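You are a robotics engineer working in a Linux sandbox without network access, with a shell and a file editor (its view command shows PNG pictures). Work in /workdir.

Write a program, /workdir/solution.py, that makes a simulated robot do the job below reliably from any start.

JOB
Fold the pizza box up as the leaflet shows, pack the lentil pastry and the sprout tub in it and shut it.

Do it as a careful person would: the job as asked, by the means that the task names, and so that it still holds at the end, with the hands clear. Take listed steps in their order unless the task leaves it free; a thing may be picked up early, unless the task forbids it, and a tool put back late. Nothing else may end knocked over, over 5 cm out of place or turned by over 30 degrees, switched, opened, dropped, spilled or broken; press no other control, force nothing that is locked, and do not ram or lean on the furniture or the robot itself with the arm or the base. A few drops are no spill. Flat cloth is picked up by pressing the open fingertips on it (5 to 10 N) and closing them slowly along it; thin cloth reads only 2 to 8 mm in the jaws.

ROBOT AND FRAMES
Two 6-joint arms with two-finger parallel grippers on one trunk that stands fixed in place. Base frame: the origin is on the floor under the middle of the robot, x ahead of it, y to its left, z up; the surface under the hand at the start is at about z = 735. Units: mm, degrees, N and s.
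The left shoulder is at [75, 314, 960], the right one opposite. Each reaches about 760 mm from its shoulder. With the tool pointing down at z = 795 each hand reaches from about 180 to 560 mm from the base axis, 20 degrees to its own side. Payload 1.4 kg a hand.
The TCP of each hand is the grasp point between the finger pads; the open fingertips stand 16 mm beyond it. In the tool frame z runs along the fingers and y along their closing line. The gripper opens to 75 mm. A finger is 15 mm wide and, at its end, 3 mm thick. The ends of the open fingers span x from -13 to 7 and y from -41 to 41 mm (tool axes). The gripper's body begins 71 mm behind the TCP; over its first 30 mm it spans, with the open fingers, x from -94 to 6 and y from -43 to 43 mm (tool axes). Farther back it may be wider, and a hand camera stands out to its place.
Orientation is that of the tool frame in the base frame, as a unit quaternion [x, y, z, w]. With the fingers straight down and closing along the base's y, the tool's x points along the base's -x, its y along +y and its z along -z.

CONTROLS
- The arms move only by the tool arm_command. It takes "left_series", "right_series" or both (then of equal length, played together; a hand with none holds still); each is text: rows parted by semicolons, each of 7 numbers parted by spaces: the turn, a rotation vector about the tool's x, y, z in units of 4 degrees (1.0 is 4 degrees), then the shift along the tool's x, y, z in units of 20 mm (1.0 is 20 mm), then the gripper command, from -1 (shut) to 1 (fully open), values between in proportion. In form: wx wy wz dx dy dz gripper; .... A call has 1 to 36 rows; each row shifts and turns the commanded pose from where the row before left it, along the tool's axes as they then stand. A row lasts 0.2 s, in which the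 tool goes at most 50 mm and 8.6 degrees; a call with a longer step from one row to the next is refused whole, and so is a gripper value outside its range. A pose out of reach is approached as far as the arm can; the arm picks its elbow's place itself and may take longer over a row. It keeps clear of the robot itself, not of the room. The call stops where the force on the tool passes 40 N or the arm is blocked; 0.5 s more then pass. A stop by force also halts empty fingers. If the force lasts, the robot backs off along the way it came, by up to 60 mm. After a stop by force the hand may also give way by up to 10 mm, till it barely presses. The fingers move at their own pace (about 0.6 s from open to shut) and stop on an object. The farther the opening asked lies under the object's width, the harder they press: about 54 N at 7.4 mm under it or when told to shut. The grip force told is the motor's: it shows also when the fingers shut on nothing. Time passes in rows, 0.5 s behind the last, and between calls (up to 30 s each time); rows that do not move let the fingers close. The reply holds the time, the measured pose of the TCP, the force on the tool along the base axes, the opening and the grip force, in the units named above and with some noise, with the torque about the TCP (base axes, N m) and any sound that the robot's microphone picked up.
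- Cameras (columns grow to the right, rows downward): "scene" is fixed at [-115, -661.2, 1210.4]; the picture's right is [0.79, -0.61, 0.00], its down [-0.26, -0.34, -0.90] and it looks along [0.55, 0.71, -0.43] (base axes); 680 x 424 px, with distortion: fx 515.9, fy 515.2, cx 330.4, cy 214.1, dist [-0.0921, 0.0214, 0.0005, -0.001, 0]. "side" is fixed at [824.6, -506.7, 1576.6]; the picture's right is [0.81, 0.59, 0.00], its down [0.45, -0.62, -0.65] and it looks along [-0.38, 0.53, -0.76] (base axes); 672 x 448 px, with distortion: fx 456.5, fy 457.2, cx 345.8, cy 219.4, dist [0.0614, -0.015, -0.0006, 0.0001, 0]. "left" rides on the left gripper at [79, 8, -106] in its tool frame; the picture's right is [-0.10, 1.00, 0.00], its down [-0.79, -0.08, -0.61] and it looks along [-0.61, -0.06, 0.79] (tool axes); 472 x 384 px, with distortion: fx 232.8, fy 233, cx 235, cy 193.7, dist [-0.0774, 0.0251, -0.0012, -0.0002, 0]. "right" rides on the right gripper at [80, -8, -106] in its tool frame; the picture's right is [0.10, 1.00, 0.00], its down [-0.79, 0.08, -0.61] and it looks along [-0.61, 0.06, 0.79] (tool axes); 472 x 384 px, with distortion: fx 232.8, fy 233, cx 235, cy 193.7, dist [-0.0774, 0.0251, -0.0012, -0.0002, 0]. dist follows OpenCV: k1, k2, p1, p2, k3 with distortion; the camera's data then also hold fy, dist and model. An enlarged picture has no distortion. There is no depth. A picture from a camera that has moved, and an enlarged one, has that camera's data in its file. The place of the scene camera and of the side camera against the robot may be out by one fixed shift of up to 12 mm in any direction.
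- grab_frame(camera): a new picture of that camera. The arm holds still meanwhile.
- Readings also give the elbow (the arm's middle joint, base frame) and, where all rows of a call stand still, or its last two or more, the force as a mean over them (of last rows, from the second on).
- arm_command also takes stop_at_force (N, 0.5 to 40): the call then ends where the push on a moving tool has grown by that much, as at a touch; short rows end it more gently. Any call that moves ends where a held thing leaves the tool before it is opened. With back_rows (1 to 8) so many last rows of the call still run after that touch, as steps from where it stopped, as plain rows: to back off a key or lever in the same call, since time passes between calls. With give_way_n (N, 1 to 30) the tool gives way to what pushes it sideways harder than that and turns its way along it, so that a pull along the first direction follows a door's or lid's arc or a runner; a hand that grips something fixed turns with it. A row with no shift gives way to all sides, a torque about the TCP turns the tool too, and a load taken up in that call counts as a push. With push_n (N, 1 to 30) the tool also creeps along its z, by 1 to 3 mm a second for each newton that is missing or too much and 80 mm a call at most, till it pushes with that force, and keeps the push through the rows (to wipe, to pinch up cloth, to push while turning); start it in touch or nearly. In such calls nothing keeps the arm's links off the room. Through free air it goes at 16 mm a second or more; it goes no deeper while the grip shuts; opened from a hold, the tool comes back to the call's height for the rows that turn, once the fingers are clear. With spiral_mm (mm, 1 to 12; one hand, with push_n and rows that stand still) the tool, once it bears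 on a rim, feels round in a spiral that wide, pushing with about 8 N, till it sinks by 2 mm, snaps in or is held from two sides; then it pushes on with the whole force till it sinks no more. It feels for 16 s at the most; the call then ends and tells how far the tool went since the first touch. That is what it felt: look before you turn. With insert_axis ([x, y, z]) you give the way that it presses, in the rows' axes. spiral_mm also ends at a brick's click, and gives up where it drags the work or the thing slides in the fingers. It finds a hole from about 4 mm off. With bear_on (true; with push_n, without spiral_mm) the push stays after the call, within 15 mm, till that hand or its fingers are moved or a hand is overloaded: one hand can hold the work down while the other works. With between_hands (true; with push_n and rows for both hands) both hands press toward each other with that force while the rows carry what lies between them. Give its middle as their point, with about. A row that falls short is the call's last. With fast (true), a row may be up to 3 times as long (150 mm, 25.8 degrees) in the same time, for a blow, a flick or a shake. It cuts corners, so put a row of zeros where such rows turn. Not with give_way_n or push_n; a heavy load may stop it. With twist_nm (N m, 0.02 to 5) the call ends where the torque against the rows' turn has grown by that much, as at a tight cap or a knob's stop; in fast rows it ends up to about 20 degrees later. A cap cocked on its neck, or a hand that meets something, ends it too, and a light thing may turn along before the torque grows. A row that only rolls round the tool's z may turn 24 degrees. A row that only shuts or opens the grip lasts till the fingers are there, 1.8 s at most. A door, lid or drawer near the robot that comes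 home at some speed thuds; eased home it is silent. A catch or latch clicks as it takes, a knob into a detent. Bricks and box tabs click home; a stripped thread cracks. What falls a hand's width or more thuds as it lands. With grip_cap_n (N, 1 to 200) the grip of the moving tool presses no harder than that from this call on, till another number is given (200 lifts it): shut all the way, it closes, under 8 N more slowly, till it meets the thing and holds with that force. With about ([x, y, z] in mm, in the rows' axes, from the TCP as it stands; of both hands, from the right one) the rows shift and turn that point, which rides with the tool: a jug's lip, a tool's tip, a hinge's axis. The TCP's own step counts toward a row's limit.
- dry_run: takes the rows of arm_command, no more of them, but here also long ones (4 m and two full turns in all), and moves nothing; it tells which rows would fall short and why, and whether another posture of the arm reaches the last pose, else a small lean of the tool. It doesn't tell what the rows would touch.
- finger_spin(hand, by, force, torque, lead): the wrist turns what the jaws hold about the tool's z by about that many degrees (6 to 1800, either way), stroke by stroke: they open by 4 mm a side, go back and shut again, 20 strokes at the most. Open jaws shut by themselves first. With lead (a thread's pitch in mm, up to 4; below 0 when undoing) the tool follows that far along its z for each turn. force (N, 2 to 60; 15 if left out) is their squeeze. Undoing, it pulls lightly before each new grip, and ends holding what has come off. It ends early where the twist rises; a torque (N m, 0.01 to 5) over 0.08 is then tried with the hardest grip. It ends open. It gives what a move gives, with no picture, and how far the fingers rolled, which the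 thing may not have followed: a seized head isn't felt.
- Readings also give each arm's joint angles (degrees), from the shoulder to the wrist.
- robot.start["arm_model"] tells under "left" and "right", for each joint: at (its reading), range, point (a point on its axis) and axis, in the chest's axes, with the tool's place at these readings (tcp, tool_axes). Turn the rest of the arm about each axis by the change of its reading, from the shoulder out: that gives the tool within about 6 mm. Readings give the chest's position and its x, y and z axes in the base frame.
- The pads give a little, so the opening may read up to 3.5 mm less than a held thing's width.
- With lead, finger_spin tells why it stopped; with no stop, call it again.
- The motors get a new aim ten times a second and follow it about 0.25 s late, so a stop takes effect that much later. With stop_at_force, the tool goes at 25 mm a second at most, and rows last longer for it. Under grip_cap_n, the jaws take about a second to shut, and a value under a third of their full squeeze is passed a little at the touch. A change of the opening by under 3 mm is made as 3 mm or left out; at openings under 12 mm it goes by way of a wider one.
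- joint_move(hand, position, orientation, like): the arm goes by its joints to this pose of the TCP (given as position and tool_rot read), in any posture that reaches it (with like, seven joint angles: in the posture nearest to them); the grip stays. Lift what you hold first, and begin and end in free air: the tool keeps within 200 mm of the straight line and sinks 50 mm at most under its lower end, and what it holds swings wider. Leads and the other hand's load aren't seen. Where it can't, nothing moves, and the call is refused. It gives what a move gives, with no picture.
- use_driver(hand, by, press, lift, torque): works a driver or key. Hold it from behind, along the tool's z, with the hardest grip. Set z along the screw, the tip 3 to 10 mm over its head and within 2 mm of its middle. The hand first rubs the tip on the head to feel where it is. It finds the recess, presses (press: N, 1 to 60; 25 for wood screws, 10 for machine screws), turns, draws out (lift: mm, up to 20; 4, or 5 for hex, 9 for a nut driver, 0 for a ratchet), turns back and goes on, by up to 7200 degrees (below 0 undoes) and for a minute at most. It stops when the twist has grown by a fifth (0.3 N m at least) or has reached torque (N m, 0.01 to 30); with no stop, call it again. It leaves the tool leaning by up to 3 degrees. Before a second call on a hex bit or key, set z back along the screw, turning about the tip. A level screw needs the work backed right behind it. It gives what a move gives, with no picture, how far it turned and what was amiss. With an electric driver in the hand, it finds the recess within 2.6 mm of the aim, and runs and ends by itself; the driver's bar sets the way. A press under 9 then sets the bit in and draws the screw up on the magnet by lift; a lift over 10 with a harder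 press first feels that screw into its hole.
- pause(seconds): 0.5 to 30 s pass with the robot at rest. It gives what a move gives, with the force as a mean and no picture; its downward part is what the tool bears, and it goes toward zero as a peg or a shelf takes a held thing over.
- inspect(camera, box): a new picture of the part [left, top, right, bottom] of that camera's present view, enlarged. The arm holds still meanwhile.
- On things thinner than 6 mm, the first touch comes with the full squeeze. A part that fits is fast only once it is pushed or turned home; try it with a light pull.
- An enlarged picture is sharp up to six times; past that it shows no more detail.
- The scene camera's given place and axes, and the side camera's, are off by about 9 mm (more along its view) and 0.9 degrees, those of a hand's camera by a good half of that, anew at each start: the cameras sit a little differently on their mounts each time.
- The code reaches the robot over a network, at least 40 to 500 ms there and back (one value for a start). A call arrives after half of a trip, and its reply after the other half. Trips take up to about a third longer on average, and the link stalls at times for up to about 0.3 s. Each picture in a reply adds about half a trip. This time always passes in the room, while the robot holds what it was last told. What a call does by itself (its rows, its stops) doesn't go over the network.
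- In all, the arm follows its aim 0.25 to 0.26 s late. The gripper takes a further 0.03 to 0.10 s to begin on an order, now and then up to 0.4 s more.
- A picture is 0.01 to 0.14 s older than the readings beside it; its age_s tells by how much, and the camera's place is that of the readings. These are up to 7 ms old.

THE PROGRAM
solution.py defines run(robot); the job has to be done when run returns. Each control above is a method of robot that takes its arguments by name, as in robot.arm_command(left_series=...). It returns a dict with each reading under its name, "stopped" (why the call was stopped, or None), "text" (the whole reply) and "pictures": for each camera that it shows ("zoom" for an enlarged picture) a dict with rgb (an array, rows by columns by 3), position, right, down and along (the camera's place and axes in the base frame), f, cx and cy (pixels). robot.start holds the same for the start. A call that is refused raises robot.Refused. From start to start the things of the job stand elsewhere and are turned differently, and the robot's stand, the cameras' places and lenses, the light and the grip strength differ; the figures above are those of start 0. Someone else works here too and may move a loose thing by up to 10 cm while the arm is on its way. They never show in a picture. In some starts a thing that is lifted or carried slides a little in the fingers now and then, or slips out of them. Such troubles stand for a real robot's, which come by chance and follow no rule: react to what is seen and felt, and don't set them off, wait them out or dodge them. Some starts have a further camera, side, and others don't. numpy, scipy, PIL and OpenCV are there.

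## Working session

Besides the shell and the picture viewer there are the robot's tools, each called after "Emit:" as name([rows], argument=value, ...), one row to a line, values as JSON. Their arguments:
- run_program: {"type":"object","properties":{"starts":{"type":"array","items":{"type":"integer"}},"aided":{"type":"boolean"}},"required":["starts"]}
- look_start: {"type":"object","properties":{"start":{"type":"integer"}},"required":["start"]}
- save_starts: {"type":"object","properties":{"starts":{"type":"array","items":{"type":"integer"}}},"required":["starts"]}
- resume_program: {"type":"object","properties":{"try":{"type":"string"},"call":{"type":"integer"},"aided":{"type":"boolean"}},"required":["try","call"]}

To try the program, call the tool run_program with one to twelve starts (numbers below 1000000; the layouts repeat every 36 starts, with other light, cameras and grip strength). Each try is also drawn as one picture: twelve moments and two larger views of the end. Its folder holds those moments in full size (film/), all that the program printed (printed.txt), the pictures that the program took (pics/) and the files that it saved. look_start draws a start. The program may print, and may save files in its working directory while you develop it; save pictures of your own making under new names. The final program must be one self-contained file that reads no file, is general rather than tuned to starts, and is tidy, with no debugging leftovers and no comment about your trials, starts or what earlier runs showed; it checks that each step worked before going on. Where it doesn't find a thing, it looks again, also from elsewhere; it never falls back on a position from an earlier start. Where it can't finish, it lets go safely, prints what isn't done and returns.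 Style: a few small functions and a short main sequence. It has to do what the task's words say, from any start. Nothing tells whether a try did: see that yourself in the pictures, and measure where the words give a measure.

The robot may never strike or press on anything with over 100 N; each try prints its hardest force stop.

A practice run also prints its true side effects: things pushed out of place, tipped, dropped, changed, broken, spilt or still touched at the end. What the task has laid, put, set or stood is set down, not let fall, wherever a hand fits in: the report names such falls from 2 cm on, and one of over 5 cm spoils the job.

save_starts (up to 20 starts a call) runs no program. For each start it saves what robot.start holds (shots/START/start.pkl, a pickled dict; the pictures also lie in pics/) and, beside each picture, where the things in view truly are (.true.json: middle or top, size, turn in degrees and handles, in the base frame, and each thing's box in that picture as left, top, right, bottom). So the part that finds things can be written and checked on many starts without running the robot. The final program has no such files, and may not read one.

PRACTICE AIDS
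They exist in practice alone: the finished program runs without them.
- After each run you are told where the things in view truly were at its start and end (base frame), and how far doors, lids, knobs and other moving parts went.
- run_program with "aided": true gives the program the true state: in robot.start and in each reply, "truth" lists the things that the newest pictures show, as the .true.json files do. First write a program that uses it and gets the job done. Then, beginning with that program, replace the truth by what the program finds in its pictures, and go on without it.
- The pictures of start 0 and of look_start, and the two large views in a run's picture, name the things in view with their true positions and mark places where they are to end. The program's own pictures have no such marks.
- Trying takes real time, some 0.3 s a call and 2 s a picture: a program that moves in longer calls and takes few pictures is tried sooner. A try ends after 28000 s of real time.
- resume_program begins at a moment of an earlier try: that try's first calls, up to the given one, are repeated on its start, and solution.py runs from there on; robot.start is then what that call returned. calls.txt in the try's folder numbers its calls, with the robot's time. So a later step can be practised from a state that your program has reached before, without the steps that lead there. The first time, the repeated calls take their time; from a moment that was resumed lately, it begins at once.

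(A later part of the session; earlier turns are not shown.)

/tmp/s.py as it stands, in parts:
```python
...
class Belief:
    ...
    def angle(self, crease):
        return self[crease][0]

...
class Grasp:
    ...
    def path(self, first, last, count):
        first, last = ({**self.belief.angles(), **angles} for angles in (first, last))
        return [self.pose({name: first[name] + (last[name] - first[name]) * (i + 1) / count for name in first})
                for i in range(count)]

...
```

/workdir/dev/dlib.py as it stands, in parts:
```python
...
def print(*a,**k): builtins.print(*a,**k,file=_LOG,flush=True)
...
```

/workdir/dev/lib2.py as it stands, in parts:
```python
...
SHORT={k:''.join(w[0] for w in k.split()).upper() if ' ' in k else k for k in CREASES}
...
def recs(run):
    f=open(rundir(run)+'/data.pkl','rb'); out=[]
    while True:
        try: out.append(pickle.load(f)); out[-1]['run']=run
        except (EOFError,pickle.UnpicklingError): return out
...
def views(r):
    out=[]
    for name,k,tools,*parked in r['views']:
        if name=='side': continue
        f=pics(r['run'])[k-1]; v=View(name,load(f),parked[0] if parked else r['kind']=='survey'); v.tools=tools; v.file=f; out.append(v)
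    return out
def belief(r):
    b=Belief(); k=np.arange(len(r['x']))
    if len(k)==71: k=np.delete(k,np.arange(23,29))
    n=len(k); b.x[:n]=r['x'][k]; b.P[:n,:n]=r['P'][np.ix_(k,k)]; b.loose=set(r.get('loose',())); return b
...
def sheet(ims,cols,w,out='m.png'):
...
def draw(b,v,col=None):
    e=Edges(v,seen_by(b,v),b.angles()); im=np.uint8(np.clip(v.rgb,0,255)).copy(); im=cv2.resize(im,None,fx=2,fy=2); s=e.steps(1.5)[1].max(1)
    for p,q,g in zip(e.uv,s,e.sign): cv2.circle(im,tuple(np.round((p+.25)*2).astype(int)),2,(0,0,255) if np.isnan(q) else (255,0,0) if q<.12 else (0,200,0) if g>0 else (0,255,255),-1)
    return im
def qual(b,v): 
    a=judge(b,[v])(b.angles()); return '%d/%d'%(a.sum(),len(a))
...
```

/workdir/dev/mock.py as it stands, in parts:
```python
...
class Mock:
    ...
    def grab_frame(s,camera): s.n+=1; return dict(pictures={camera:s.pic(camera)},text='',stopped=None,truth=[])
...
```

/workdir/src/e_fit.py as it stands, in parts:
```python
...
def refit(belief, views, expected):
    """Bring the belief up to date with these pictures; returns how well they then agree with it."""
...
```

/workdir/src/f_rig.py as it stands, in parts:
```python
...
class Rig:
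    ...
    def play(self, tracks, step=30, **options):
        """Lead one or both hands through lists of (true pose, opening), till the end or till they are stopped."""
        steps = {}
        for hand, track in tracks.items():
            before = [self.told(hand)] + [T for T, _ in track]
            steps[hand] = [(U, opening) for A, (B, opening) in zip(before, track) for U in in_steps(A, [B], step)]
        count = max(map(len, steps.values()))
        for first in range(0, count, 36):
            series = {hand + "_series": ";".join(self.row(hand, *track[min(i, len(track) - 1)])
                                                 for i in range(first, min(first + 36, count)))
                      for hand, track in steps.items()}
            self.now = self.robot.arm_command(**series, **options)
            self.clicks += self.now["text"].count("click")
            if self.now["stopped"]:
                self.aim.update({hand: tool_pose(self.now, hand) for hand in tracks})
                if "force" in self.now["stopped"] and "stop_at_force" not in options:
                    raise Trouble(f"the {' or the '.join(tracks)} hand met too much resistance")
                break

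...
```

View /workdir/dev/m.png

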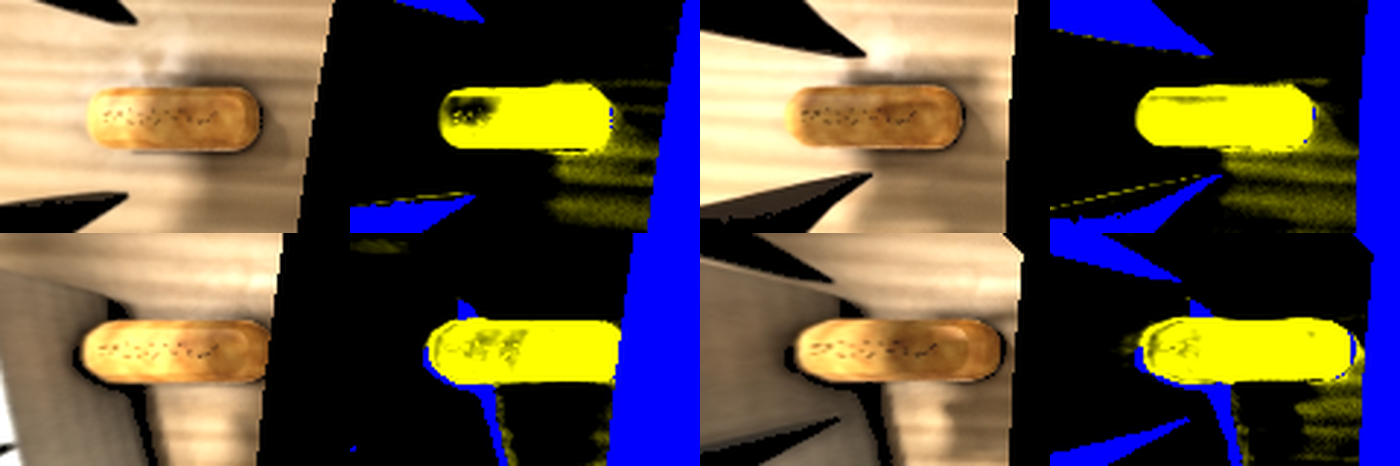

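```bash
cd /workdir; grep -n "" runs/085_start2006/log.txt | sed -n 22,36p | cut -c1-130; grep "fold_wing -1" runs/085_start2006/spy.txt | sed "s/arm_command//; s/_series//g; s/'//g; s/\[\]$//; s/, /,/g; s/: /:/g; s/fold_wing -1//" | grep -v "inspect\|left:" | cut -c1-110 | head -50
```

```text
22:roll_front q80 [374,-63,-2] front:90
23:seat_tabs q82 [374,-63,-2] front:91
24:raise_lid q80 [372,-54,0]
25:raise_lid q69 [373,-55,0] back:36 lid:7
26:fold_wing -1 q82 [447,12,-13]
27:fold_wing: the right hand missed the card
28:fold_wing -1 q75 [448,14,-12] back:25 lid:7 NW:78
29:fold_wing: the right hand missed the card
30:fold_wing -1 q75 [448,13,-12] back:25 lid:7 NW:79
31:fold_wing: the right hand missed the card
32:fold_wing -1 q75 [447,12,-12] back:25 lid:7 NW:79
33:fold_wing 1 q76 [400,9,-27]
34:fold_wing 1 q70 [399,10,-27] FW:91 back:34
35:fold_flap q74 [375,-54,0]
36:fold_flap q73 [374,-56,0] flap:62 back:30
528   {right:1} 850.5 [(r,[360.5,-318.5,989.9],[-2.6,1.7,-0.9],75.0)] 
529   {right:6} 852.3 [(r,[367.2,-301.9,1031.0],[2.2,0.1,0.2],75.0)] 
532   {right:1} 853.6 [(r,[367.2,-301.9,1031.0],[1.5,-1.3,0.6],75.0)] 
533   {right:25} 859.3 [(r,[282.5,-240.7,908.4],[-0.6,0.1,2.1],49.9)] 
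534   {right:1} 860.1 [(r,[284.7,-241.9,909.1],[-0.7,1.5,0.0],49.9)] 
535   {right:6} 862.3 [(r,[298.9,-212.5,860.9],[0.4,-2.7,2.2],49.9)] 
536   {right:1} 863.1 [(r,[299.3,-208.9,862.0],[-1.6,-7.4,5.3],49.9)] 
537   {right:1} 863.9 [(r,[299.9,-206.5,863.2],[-5.6,-6.4,6.0],49.9)] 
538   {right:1} 864.7 [(r,[300.4,-205.1,863.2],[-3.0,-7.4,6.8],49.9)] 
539   {right:3} 866.3 [(r,[308.1,-196.2,870.5],[-1.7,-0.1,0.4],0.0)] 
541   {right:6,grip_cap_n:200} 869.9 [(r,[299.5,-215.8,927.9],[-0.5,2.2,-2.8],0.0)] 
545   {right:2} 876.4 [(r,[300.7,-216.0,980.2],[0.1,1.1,-2.5],0.0)] 
546   {right:22} 881.4 [(r,[369.8,-301.4,1030.9],[-2.2,0.8,-1.4],75.0)] 
555   {right:1} 891.3 [(r,[369.9,-301.5,1031.0],[-2.5,1.2,-0.9],75.0)] 
556   {right:13} 894.5 [(r,[300.9,-247.4,905.1],[-0.2,0.2,0.9],49.9)] 
557   {right:1} 895.3 [(r,[298.7,-250.1,901.7],[-0.5,2.2,-0.3],49.9)] 
558   {right:6} 897.1 [(r,[310.4,-208.6,861.0],[0.5,-0.8,1.2],49.9)] 
559   {right:3} 898.5 [(r,[310.5,-209.1,860.1],[0.9,-0.2,0.5],0.0)] 
561   {right:6,grip_cap_n:200} 902.2 [(r,[304.3,-232.7,915.2],[-1.0,0.5,-2.0],0.0)] 
564   {right:1} 907.4 [(r,[304.5,-232.7,934.3],[-0.3,0.5,-1.5],0.0)] 
565   {right:22} 912.4 [(r,[376.6,-305.3,1004.4],[-2.5,1.7,-0.6],75.0)] 
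574   {right:1} 922.6 [(r,[376.7,-305.4,1004.5],[-1.0,1.0,0.2],75.0)] 
575   {right:24} 928.0 [(r,[303.7,-252.5,904.5],[1.3,0.4,2.0],49.9)] 
576   {right:1} 928.9 [(r,[301.3,-251.7,902.7],[0.2,-0.2,-0.8],49.9)] 
577   {right:7} 930.9 [(r,[311.9,-209.8,862.1],[-0.1,-0.4,0.8],49.9)] 
578   {right:3} 932.5 [(r,[311.7,-210.3,861.6],[-0.8,0.6,0.4],0.0)] 
580   {right:6,grip_cap_n:200} 936.1 [(r,[304.7,-233.0,917.2],[-0.5,0.7,-2.1],0.0)] 
583   {right:1} 941.5 [(r,[306.2,-233.2,936.2],[0.2,0.7,-1.9],0.0)] 
584   {right:22} 946.5 [(r,[375.2,-305.3,1003.6],[1.8,-1.0,0.5],74.8)] 
```

```bash
cd /workdir; cat > dev/y5.py <<'E'
import sys; sys.path.insert(0,'/workdir/dev')
from lib2 import *
R=[r for r in recs('085_start2006') if r['kind']=='survey' and r['tag'].startswith('fold_wing -1')]
ims=[]
for r in R:
    b=belief(r); print(r['call'],{SHORT[k]:round(b.angle(k)) for k in ('back','lid','flap','near wing','far wing')},r['expected'])
for r in R[:3]:
    ims+=[v.rgb for v in views(r)][:3]+[np.zeros((10,10,3))]*(3-len(views(r)))
sheet(ims,3,450)
E
python3 dev/y5.py
```

```text
531 {'back': 36, 'lid': 7, 'flap': -2, 'NW': 0, 'FW': 0} {}
549 {'back': 35, 'lid': 7, 'flap': -2, 'NW': 0, 'FW': 0} {'back': np.float64(34.88224298322346), 'lid': np.float64(7.0003350448740225), 'near wing': 86}
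568 {'back': 25, 'lid': 7, 'flap': -1, 'NW': 78, 'FW': 0} {'back': np.float64(24.851217180263504), 'lid': np.float64(6.568449451360671), 'near wing': 86}
587 {'back': 25, 'lid': 7, 'flap': -1, 'NW': 79, 'FW': 0} {'back': np.float64(24.98247768049775), 'lid': np.float64(6.850237913076748), 'near wing': 86}
```

View /workdir/dev/m.png

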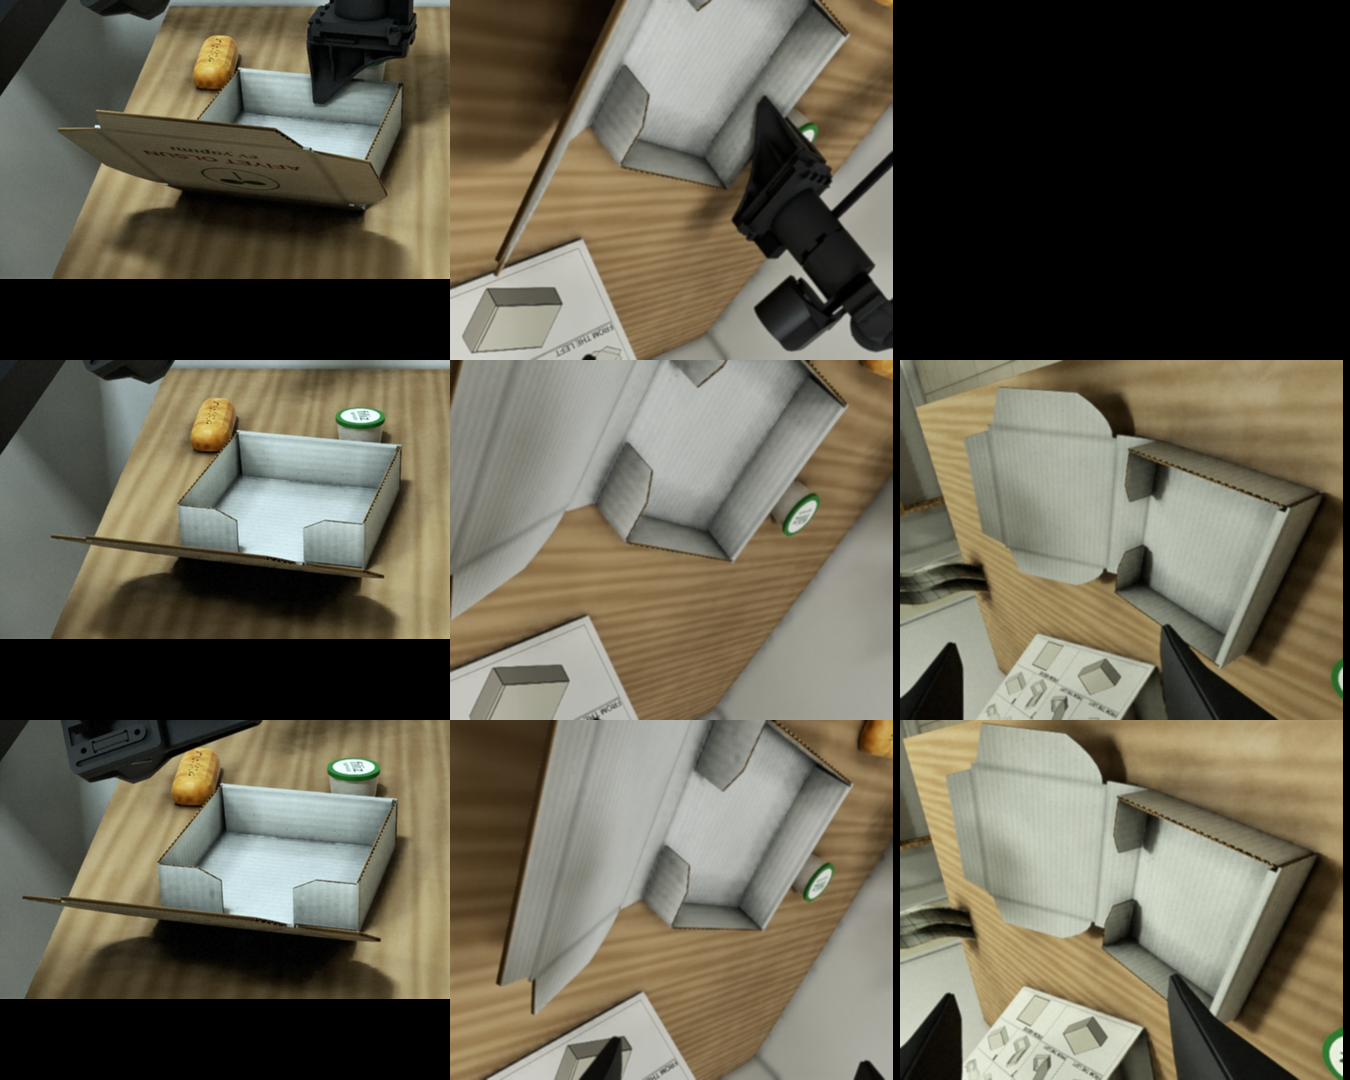

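```bash
cd /workdir; cat src/e_fit.py; sed -n '/^def survey/,/^def calibrate/p' src/g_look.py
```

```text
# ---------------------------------------------------------------- fitting the box to pictures

FINGERTIPS = np.array([[5.7, -40.0, 16.5], [5.7, 40.0, 16.5]])
CLEAR_STEP = 0.12
FAR_FIT = 16, 12, 8, 5, 3, 2, 2  # how far, in mm, each round of a fit looks for the edges


def seen_by(belief, view):
    """The box's pose in the camera's frame."""
    return inv(belief.camera(view)) @ belief.box()


def edge_slopes(belief, view):
    """The edges that a picture should show, and how many mm they move sideways along each part of the state."""
    seen = seen_by(belief, view)
    edges = Edges(view, seen, belief.angles())

    def moved():
        D = inv(seen) @ seen_by(belief, view)
        return np.r_[D[:3, 3], np.radians(rotvec(D[:3, :3]))]

    J = np.c_[edges.aside, np.cross(edges.points, edges.aside)] @ belief.slopes(moved, view.parts)
    for name, (point, axis) in HINGES.items():
        swing = np.cross(edges.poses[name][:3, :3] @ axis, edges.points - apply(edges.poses[name], point))
        J[:, belief.at[name][0]] = np.radians(dot(swing, edges.aside)) * CARRIED[name][edges.index]
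    return edges, J


def edge_misses(belief, view, reach):
    """How many mm the picture's edges lie beside the believed ones, and the slopes of those."""
    edges, J = edge_slopes(belief, view)
    offsets, steps = edges.steps(reach)
    steps = np.nan_to_num(steps)
    k = np.clip(np.argmax(steps * np.exp(-0.5 * (offsets / reach) ** 2), 1), 1, len(offsets) - 2)
    a, b, c = (steps[np.arange(len(k)), k + d] for d in (-1, 0, 1))
    miss = offsets[k] + 0.5 * np.clip(0.5 * (a - c) / np.minimum(a - 2 * b + c, -1e-6), -1, 1)
    return miss[b > CLEAR_STEP], J[b > CLEAR_STEP]


def clarity(steps):
    return np.clip(steps / CLEAR_STEP - 0.5, 0, 1)


def likely_slide(belief, views):
    """The small move of the box over the table that puts most of its edges on those of the pictures."""
    moves = np.array(list(product(range(-24, 25, 2), range(-24, 25, 2), range(-8, 9))))
    scores = -np.abs(moves) @ (0.5, 0.5, 1.5)
    for view in views:
        edges, J = edge_slopes(belief, view)
        found = ndimage.maximum_filter1d(clarity(np.nan_to_num(edges.steps(40)[1])), 9)
        columns = np.clip(np.int32(moves @ J[:, belief.at["box"]].T * 2 + 80.5), 0, 160)
        scores += found[np.arange(len(J)), columns].sum(1)
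    return moves[scores.argmax()]


def fit(belief, views, reaches, jolt=0):
    """Correct the belief so that the card's edges lie on those of the pictures, beginning `jolt` away from it."""
    x0, P0 = belief.x, belief.P
    belief.x = x0 + jolt
    for reach in reaches:
        miss, J = map(np.concatenate, zip(*(edge_misses(belief, view, reach) for view in views)))
        step = belief.x - x0
        miss += J @ step
        for k in range(8):
            scale = max(0.8, reach * 0.8 * 0.85 ** k)
            weight = 1 / (1 + ((miss - J @ step) / scale) ** 2) ** 2 / max(1.5, reach) ** 2
            P = np.linalg.solve(np.eye(len(x0)) + P0 @ (J.T * weight) @ J, P0)
            step = P @ J.T @ (weight * miss)
        belief.x, belief.P = x0 + step, (P + P.T) / 2


def judge(belief, views):
    """A function that tells of each edge that the pictures should show, from 0 to 1, how clearly it is there."""
    seen = [seen_by(belief, view) for view in views]

    def agreement(angles, chosen=None):
        found = []
        for view, T in zip(views, seen):
            offsets, steps = Edges(view, T, angles, chosen).steps(4)
            found.append((clarity(steps) * (1 - np.abs(offsets) / 5)).max(1))
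        found = np.concatenate(found)
        return found[~np.isnan(found)]

    return agreement


def likeness(belief, views):
    """The share of the believed edges that the pictures bear out."""
    found = judge(belief, views)(belief.angles())
    return found.sum() / (len(found) + 5)


def best_fit(belief, views, reaches, tries):
    """Fit from several beginnings, till one agrees well with the pictures, and keep the best."""
    x0, P0, fits = belief.x, belief.P, []
    jolts = np.random.default_rng(0).multivariate_normal(0 * x0, P0, tries - 1, check_valid="ignore")
    for jolt in [0, *jolts]:
        belief.x, belief.P = x0, P0
        fit(belief, views, reaches, jolt)
        fits.append((likeness(belief, views), belief.x, belief.P))
        if fits[-1][0] > 0.8:
            break
    share, belief.x, belief.P = max(fits, key=lambda found: found[0])
    return share


def carried_by(creases):
    return np.any([CARRIED[name] for name in creases] + [EDGE_PANEL < 0], 0)


def search_creases(belief, views, before):
    """The angles that suit the pictures best, of the creases that were worked since they stood as `before`."""
    agreement, likely = judge(belief, views), belief.angles()

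    def best(angles, choices):
        chosen = carried_by(choices[0])
        return {**angles, **max(choices, key=lambda choice: (agreement({**angles, **choice}, chosen) - 0.5).sum()
                                - max(abs(angle - likely[name]) for name, angle in choice.items()) / 3)}

    angles = likely
    if len(before) > 1:
        angles = best(likely, [{name: angle + share * (likely[name] - angle) for name, angle in before.items()}
                               for share in np.linspace(0, 1.1, 23)])
    for name in [name for name in CREASES if name in before] * min(2, len(before)):
        trials = np.arange(-30 if "ear" in name else -4, 96 if name in ("back", "lid", "front") else 110, 2)
        angles = best(angles, [{name: angle} for angle in [angles[name], *trials]])
    return list(angles.values())


def follow(belief, views, before):
    """Find where the box has slid and how its creases stand now; returns how well the pictures then agree."""
    belief.shift("box", belief["box"] + likely_slide(belief, views), [4, 4, 1.5])
    placed = copy.deepcopy(belief)
    fit(placed, views, (4, 3, 2))
    placed.shift("creases", belief["creases"], 0)
    angles = search_creases(placed, views, before)
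    for each in (belief, placed):
        each.shift("creases", angles, 0)
    fit(belief, views, (5, 4, 3, 2, 2), placed.x - belief.x)
    return likeness(belief, views)


def refit(belief, views, expected):
    """Bring the belief up to date with these pictures; returns how well they then agree with it."""
    before = {name: belief.angle(name) for name in expected}
    belief.loose.update(expected)
    for name in belief.loose:
        belief.shift(name, expected.get(name, belief.angle(name)), 4 if name in expected else 2)
    best = copy.deepcopy(belief)
    share = follow(best, views, before)
    for view in views:
        if share < 0.6:
            moved = copy.deepcopy(belief)
            moved.loosen("box", [100, 100, 15])
            locate(moved, view, 144, np.arange(-20, 21, 4))
            share, best = max((share + 0.001, best), (follow(moved, views, before), moved), key=lambda pair: pair[0])
    belief.x, belief.P = best.x, best.P
    belief.forget_slack()
    return share


def probes(belief, view):
    """Points in the box frame that should show white card, with 1, or the table round it, with -1."""
    eye, poses = inv(seen_by(belief, view))[:3, 3], np.array(list(panel_poses(belief.angles()).values()))
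    grid = np.stack(np.meshgrid(np.arange(-400.0, 400, 16), np.arange(-600.0, 500, 16), [0]), -1)[:, :, 0]
    hits = card_hits(poses, eye, grid.reshape(-1, 3))
    up = (poses[:, 2, 2] * np.sign(dot(eye - poses[:, :3, 3], poses[:, :3, 2])))[hits.argmin(0)].reshape(grid.shape[:2])
    beyond = hits.min(0).reshape(up.shape)
    card = np.isfinite(beyond)
    rim = ndimage.binary_dilation(card, iterations=2) & ~ndimage.binary_erosion(card, iterations=2)
    rim &= ~card | (up > -0.3)
    return (grid + unit(grid - eye) * np.where(card, beyond, 0)[..., None])[rim], np.where(card, 1, -1)[rim]


def locate(belief, view, radius, yaws):
    """Search the table for the card, and correct the belief by where the picture has it."""
    points, signs = probes(belief, view)
    to_camera, steps = inv(belief.camera(view)), np.arange(-radius, radius + 1, 12)
    places = belief["box"] + np.array(list(product(steps, steps, yaws)))

    def paleness(places):
        spots = np.array([apply(to_camera @ on_table(*place), points) for place in places])
        colour = view.colours(view.pixels(spots))
        return np.where(view.shows(spots) & (colour.max(-1) > 40), colour[..., 2] / (colour[..., 0] + 10), np.nan)

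    wood, card = np.nanpercentile(np.append(paleness(places[::37]), WOOD), (15, 90))
    scores = [np.nansum(signs * np.clip((paleness(some) - wood) / (card - wood + 0.01) - 0.5, -0.3, 0.3), 1)
              for some in np.array_split(places, len(places) // 500 + 1)]
    best = to_camera @ on_table(*places[np.concatenate(scores).argmax()])
    marks = np.array(list(product((-90, 90), (-140, 90), [0])))

    def bearings(seen):
        return unit(apply(seen, marks)).ravel()

    belief.correct(lambda: bearings(seen_by(belief, view)), view.parts, bearings(best),
                   12 / np.linalg.norm(best[:3, 3]))


def align(belief, view, radius):
    """Fit one picture whose camera is little known; where that fails, search this far round and fit again."""
    searched = copy.deepcopy(belief)
    share = best_fit(belief, [view], FAR_FIT, 3)
    if share < 0.8:
        locate(searched, view, radius, np.arange(-9, 10, 3))
        if best_fit(searched, [view], FAR_FIT, 20) > share:
            belief.x, belief.P = searched.x, searched.P
    share = likeness(belief, [view])
    belief.forget_slack()
    return share


def fingertip(grey, near, half):
    """The top of the dark finger that stands near this pixel, or None."""
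    corner = np.maximum(np.round(near).astype(int) - half, 0)
    patch = grey[corner[1]:corner[1] + 2 * half, corner[0]:corner[0] + 2 * half]
    dark, light = np.percentile(patch, 3), np.median(patch[:half // 2])
    blobs = cv2.connectedComponents(np.uint8(patch < 0.6 * dark + 0.4 * light))[1]
    finger = np.bincount(blobs[-1], minlength=2)[1:].argmax() + 1
    rows, columns = np.nonzero(blobs == finger)
    if light < dark + 35 or len(rows) < 20 or rows.min() == 0:
        return None
    return corner + (columns[rows < rows.min() + half / 12].mean(), rows.min() - 1)


def find_mount(belief, hand, views):
    """Learn how the hand's camera sits from the open fingertips, which alone are dark in all of these pictures."""
    def expected():
        return views[0].pixels(apply(inv(belief.mount(hand)), FINGERTIPS)).ravel()

    grey = np.max([view.rgb.mean(-1) for view in views], 0)
    tips = [fingertip(grey, near, 60) for near in expected().reshape(2, 2)]
    if any(tip is None for tip in tips):
        return False
    belief.correct(expected, [hand + " mount"], np.ravel(tips), 1.0)
    return True
def survey(rig, expected=None):
    """See how the box stands; `expected` names the creases that were worked and their likely angles."""
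    expected = expected or {}
    after = copy.deepcopy(rig.belief)
    for name, angle in expected.items():
        after.expect(name, angle, 0)
    corners = np.r_[rig.belief.corners(), after.corners()]
    if refit(rig.belief, look(rig, corners), expected) < 0.5:
        around = np.concatenate([corners + (x, y, 0) for x in (-80, 80) for y in (-80, 80)])
        if refit(rig.belief, look(rig, around), rig.belief.loose_angles()) < 0.35:
            raise Trouble("the box is not to be made out in the pictures")
    rig.top = rig.belief.corners()[:, 2].max()


def find_box(rig):
    """Search the table for the flat blank, with one camera after the other."""
    for camera in rig.lenses:
        if camera in HANDS:
            rig.park(camera)
        view, belief = rig.picture(camera), Belief()
        locate(belief, view, 180, np.arange(-33, 34, 3))
        belief.expect("box", belief["box"], [40, 40, 5])
        if best_fit(belief, [view], FAR_FIT, 6) > 0.6:
            rig.belief = Belief()
            rig.belief.expect("box", belief["box"], [40, 40, 5])
            return
    raise Trouble("the blank is not to be seen")


def calibrate_hand(rig, hand):
```

```bash
cd /workdir; cat > dev/y5.py <<'E'
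import sys; sys.path.insert(0,'/workdir/dev')
from lib2 import *
R=[r for r in recs('085_start2006') if r['kind']=='survey' and r['tag'].startswith('fold_wing -1')]
ims=[]
for r in R[:2]:
    b=belief(r); V=views(r); refit(b,V,r['expected']); print({SHORT[k]:round(b.angle(k)) for k in ('back','lid','flap','near wing','far wing')},[qual(b,v) for v in V])
    ims+=[draw(b,v) for v in V]+[np.zeros((10,10,3))]*(3-len(V))
sheet(ims,3,560)
E
python3 dev/y5.py
```

```text
{'back': 35, 'lid': 7, 'flap': -2, 'NW': 0, 'FW': 0} ['209/244', '96/134']
{'back': 25, 'lid': 7, 'flap': -1, 'NW': 78, 'FW': 0} ['189/253', '154/187', '155/257']
```

View /workdir/dev/m.png

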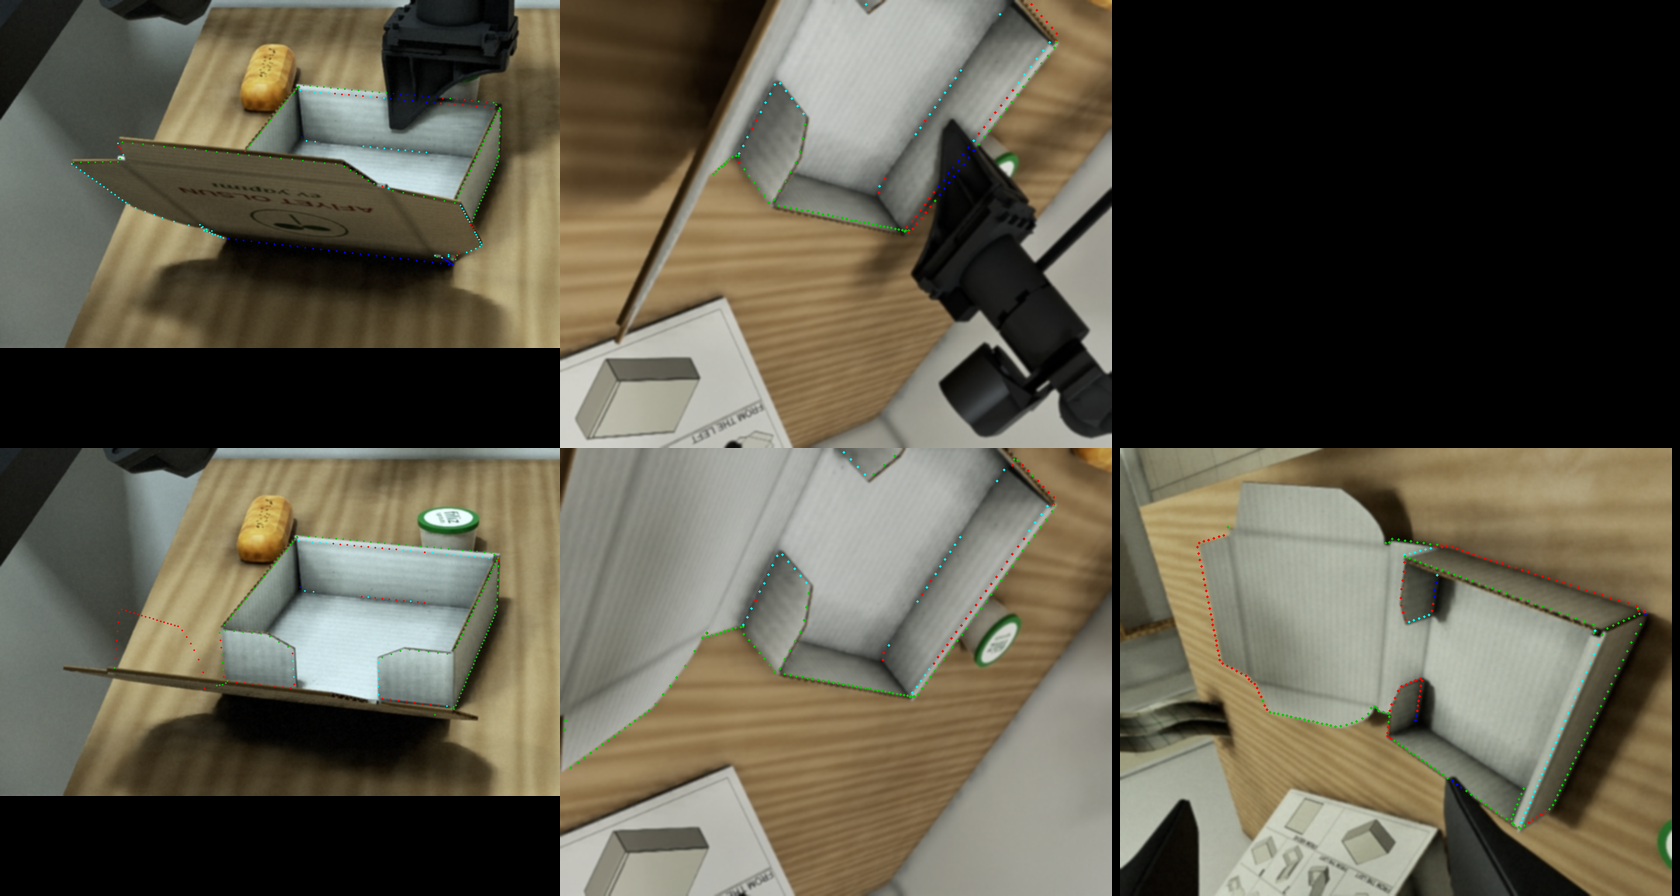

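```bash
cd /workdir; sed -n '/^class Stance/,/^def bear_down/p' src/h_fold.py; sed -n '/^class Grasp/,$p' src/h_fold.py | head -60; cat > solution.py <<'E'
def run(robot):
    r=robot.grab_frame(camera='right')
    r=robot.grab_frame(camera='scene')
    print([(t['name'],t.get('now'),t['centre']) for t in r.get('truth',[]) if 'lid' in t['name'] or 'back wall' in t['name']])
E
```

```text
class Stance:
    """A hand astride a crease. Places are (out, up) from the crease; at angle 90 the fingers point straight down."""

    def __init__(self, belief, name, hand, facing=1, along=0, lean=0):
        self.belief, self.hand, self.facing, self.along, self.lean = belief, hand, facing, along, lean
        parent, point, way, _ = PANELS[name]
        line = np.cross(Z, way)
        crease = pose(np.column_stack([way, line, Z]), np.array([*point, CARD / 2]) + np.abs(line) * along)
        self.crease = panel_poses(belief.angles())[parent] @ crease

    def frame(self):
        return self.belief.box() @ self.crease

    def tip(self, finger):
        """The fingertip that stands this far outward of the hand's middle, in the tool's frame."""
        return TIP + Y * self.facing * finger

    def pose(self, angle, place, finger=0.0):
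        R = turn(Y, 90 - angle) @ turn(X, -self.lean) @ np.column_stack([self.facing * Y, self.facing * X, -Z])
        return self.frame() @ pose(R, (place[0], 0, place[1]) - R @ self.tip(finger))

    def holding(self, angle, radius):
        """The pose that holds the panel by its faces, the tips this far from the crease."""
        return self.pose(angle, radius * way_of(angle))

    def spanning(self, outer, inner):
        """The pose and the opening that have the two fingertips at these places."""
        opening = np.linalg.norm(outer - inner)
        return self.pose(90 + heading_of(outer - inner), outer, opening / 2), opening


def outer_face(angle, radius, off=0):
    """A place on the outside of a panel that stands at this angle."""
    return radius * way_of(angle) + (CARD / 2 + off) * way_of(angle - 90)


def best_stance(rig, name, hand, poses, alongs=(0,), leans=(0,), enough=8):
    """The stance in which the arm has most room for the poses that it has to take."""
    def merit(stance):
        room = rig.room(hand, poses(stance))
        return min(room, enough) + room / 20 - abs(stance.lean) / 10 - abs(stance.along - np.mean(alongs)) / 50

    return max((Stance(rig.belief, name, hand, *choice) for choice in product((1, -1), alongs, leans)), key=merit)


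class Grasp:
    """A hold on a panel's faces: the fingertips at a point of the flat blank, pointing along a heading."""

    def __init__(self, belief, name, point, heading, facing):
        self.belief, self.name = belief, name
        z = np.array([*way_of(heading), 0])
        self.flat = tip_at(np.column_stack([np.cross(facing * Z, z), facing * Z, z]), (*point, CARD / 2))

    def pose(self, angles, back=0):
        """The hand's pose when the named creases stand at these angles, drawn back along the fingers by `back`."""
        panel = panel_poses({**self.belief.angles(), **angles})[self.name]
        return self.belief.box() @ panel @ self.flat @ pose(p=-Z * back)

    def path(self, first, last, count):
        first, last = ({**self.belief.angles(), **angles} for angles in (first, last))
        return [self.pose({name: first[name] + (last[name] - first[name]) * (i + 1) / count for name in first})
                for i in range(count)]

    def sweep(self, first, top, last):
        """Poses of the whole way: in, through these angles, and out."""
        ends = [self.pose(first, 60), self.pose(first), self.pose(last, 80)]
        return ends + self.path(first, top, 4) + self.path(top, last, 4)


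def sprung_back(angle):
    """Where a crease comes to rest after it was bent this far."""
    return 0.62 * (angle - 16)


def bear_down(rig, hand, pose_for, force):
class Grasp:
    """A hold on a panel's faces: the fingertips at a point of the flat blank, pointing along a heading."""

    def __init__(self, belief, name, point, heading, facing):
        self.belief, self.name = belief, name
        z = np.array([*way_of(heading), 0])
        self.flat = tip_at(np.column_stack([np.cross(facing * Z, z), facing * Z, z]), (*point, CARD / 2))

    def pose(self, angles, back=0):
        """The hand's pose when the named creases stand at these angles, drawn back along the fingers by `back`."""
        panel = panel_poses({**self.belief.angles(), **angles})[self.name]
        return self.belief.box() @ panel @ self.flat @ pose(p=-Z * back)

    def path(self, first, last, count):
        first, last = ({**self.belief.angles(), **angles} for angles in (first, last))
        return [self.pose({name: first[name] + (last[name] - first[name]) * (i + 1) / count for name in first})
                for i in range(count)]

    def sweep(self, first, top, last):
        """Poses of the whole way: in, through these angles, and out."""
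        ends = [self.pose(first, 60), self.pose(first), self.pose(last, 80)]
        return ends + self.path(first, top, 4) + self.path(top, last, 4)


def sprung_back(angle):
    """Where a crease comes to rest after it was bent this far."""
    return 0.62 * (angle - 16)


def bear_down(rig, hand, pose_for, force):
    """Press with this force; `pose_for` gives the pose to tell for a force. Returns the force to ask for."""
    asked = 0.6 * force
    for _ in range(3):
        rig.move(hand, [pose_for(asked)], step=6)
        asked += np.clip(0.8 * (force - rig.force(hand)[2]), -10, 10)
    return asked


def press(rig, hand, spots, force, lean=12, goal=None):
    """Hold the blank down with the shut fingers on one of these spots, which the arm also reaches at the goal."""
    boxes = [rig.belief.box()] + ([] if goal is None else [goal])

    def standing(spot, yaw, out, aside):
        return tip_at(leaning(hand, yaw, out, aside), (*spot, CARD))

    def cost(choice):
        spot, yaw, out, aside = choice
        room = rig.room(hand, [shifted(box @ standing(*choice), Z * z) for box in boxes for z in (-12, 50)])
        over = max(0, rig.edge + 35 - apply(boxes[-1], (*spot, 0))[0])
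        return over + max(0, 8 - room) + np.hypot(out, aside - lean) / 8 + abs(yaw) / 60 + spots.index(spot)

    T = boxes[0] @ standing(*min(product(spots, (0, -45, 45), range(0, 33, 8), (lean, lean + 12)), key=cost))
    rig.park(OTHER[hand])
    rig.travel(hand, [shifted(T, Z * 45), shifted(T, Z * 6)], 0)
    rig.busy.add(hand)
    bear_down(rig, hand, lambda asked: bearing(hand, T, TIP, -Z * asked), force)


def is_at(rig, place, within):
    return (np.abs(rig.belief["box"] - place) < within).all()
```

Emit:
resume_program(try="085_start2006", call=535, aided=true)

```text
start 2006: the program ran to its end; ended at 863 s after 2 calls; force stops 0; side effects: pie box front is still touched; pie box inner is still touched; pie box right dust is still touched; picture: runs/088_start2006/film.png
truly, at the start (base frame, mm): pizza box middle [457.0, -186.0, 736.0], turned -174.0 degrees; lentil pastry middle [350.0, 91.0, 749.0], turned -101.0 degrees; pizza box inside top [457.0, -187.0, 738.0], turned -174.0 degrees; sprout tub middle [520.0, 124.0, 752.0], turned -91.0 degrees; pizza box right side middle [347.0, -197.0, 736.0], turned to 0.0 degrees (shut 90.0, open 0.0); pizza box right front ear middle [335.0, -80.0, 736.0], turned to -0.0 degrees (shut 90.0, open 0.0); pizza box inner wall middle [439.0, -16.0, 736.0], turned to 0.0 degrees (shut 90.0, open 0.0); pizza box wall top middle [442.0, -43.0, 736.0], turned to -0.0 degrees (shut 90.0, open 0.0); pizza box right back ear middle [359.0, -312.0, 736.0], turned to 0.0 degrees (shut 90.0, open 0.0); pizza box front wall middle [445.0, -70.0, 736.0], turned to -0.0 degrees (shut 90.0, open 0.0); pizza box back wall middle [469.0, -301.0, 736.0], turned to -0.0 degrees (shut 90.0, open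 0.0); pizza box left front ear middle [554.0, -57.0, 736.0], turned to -0.0 degrees (shut 90.0, open 0.0); pizza box right lid wing middle [381.0, -424.0, 736.0], turned to 0.0 degrees (shut 90.0, open 0.0); pizza box left side middle [567.0, -174.0, 736.0], turned to 0.0 degrees (shut 90.0, open 0.0); pizza box lid middle [481.0, -411.0, 736.0], turned to 0.0 degrees (shut 90.0, open 0.0); pizza box left back ear middle [579.0, -289.0, 736.0], turned to 0.0 degrees (shut 90.0, open 0.0)
truly, at the end (base frame, mm): pizza box middle [455.0, 21.0, 738.0], turned 167.0 degrees; lentil pastry middle [350.0, 237.0, 750.0], turned -91.0 degrees; pizza box inside top [454.0, 19.0, 739.0], turned 167.0 degrees; sprout tub middle [519.0, 213.0, 752.0], turned -81.0 degrees; pizza box wall top middle [474.0, 106.0, 786.0], turned to 89.5 degrees (shut 90.0, open 0.0); pizza box inner wall middle [474.0, 103.0, 763.0], turned to 91.1 degrees (shut 90.0, open 0.0); pizza box front wall middle [475.0, 110.0, 763.0], turned to 90.4 degrees (shut 90.0, open 0.0); pizza box left front ear middle [530.0, 93.0, 763.0], turned to 89.9 degrees (shut 90.0, open 0.0); pizza box right front ear middle [419.0, 120.0, 762.0], turned to 89.9 degrees (shut 90.0, open 0.0); pizza box right lid wing middle [309.0, -156.0, 814.0], turned to 0.5 degrees (shut 90.0, open 0.0); pizza box lid flap middle [388.0, -259.0, 876.0], turned to 0.5 degrees (shut 90.0, open 0.0); pizza box left side middle [539.0, 1.0, 762.0], turned to 90.2 degrees (shut 90.0, open 0.0); pizza box right side middle [370.0, 40.0, 761.0], turned to 89.2 degrees (shut 90.0, open 0.0); pizza box lid middle [408.0, -177.0, 812.0], turned to 8.4 degrees (shut 90.0, open 0.0); pizza box left back ear middle [492.0, -79.0, 761.0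], turned to 90.6 degrees (shut 90.0, open 0.0); pizza box right back ear middle [376.0, -52.0, 761.0], turned to 89.0 degrees (shut 90.0, open 0.0)
truly, parts that move: pizza box right side turns from 90 (shut) to 0 (open) degrees: 0 at the start, 0 to 141.1 on the way, 89.2 at the end; pizza box right front ear turns from 90 (shut) to 0 (open) degrees: -0 at the start, -13.7 to 137 on the way, 89.9 at the end; pizza box inner wall turns from 90 (shut) to 0 (open) degrees: 0 at the start, 0 to 108.4 on the way, 91.1 at the end; pizza box wall top turns from 90 (shut) to 0 (open) degrees: -0 at the start, -0.3 to 98.2 on the way, 89.5 at the end; pizza box right back ear turns from 90 (shut) to 0 (open) degrees: 0 at the start, -13.6 to 160.3 on the way, 89 at the end; pizza box front wall turns from 90 (shut) to 0 (open) degrees: -0 at the start, -3.7 to 90.8 on the way, 90.4 at the end; pizza box back wall turns from 90 (shut) to 0 (open) degrees: -0 at the start, -2.1 to 82.7 on the way, 34 at the end; pizza box left front ear turns from 90 (shut) to 0 (open) degrees: -0 at the start, -55.5 to 138.6 on the way, 89.9 at the end
[('pizza box right lid wing', 0.5, [309.0, -156.0, 814.0]), ('pizza box lid flap', 0.5, [388.0, -259.0, 876.0]), ('pizza box lid', 8.4, [408.0, -177.0, 812.0])]
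```

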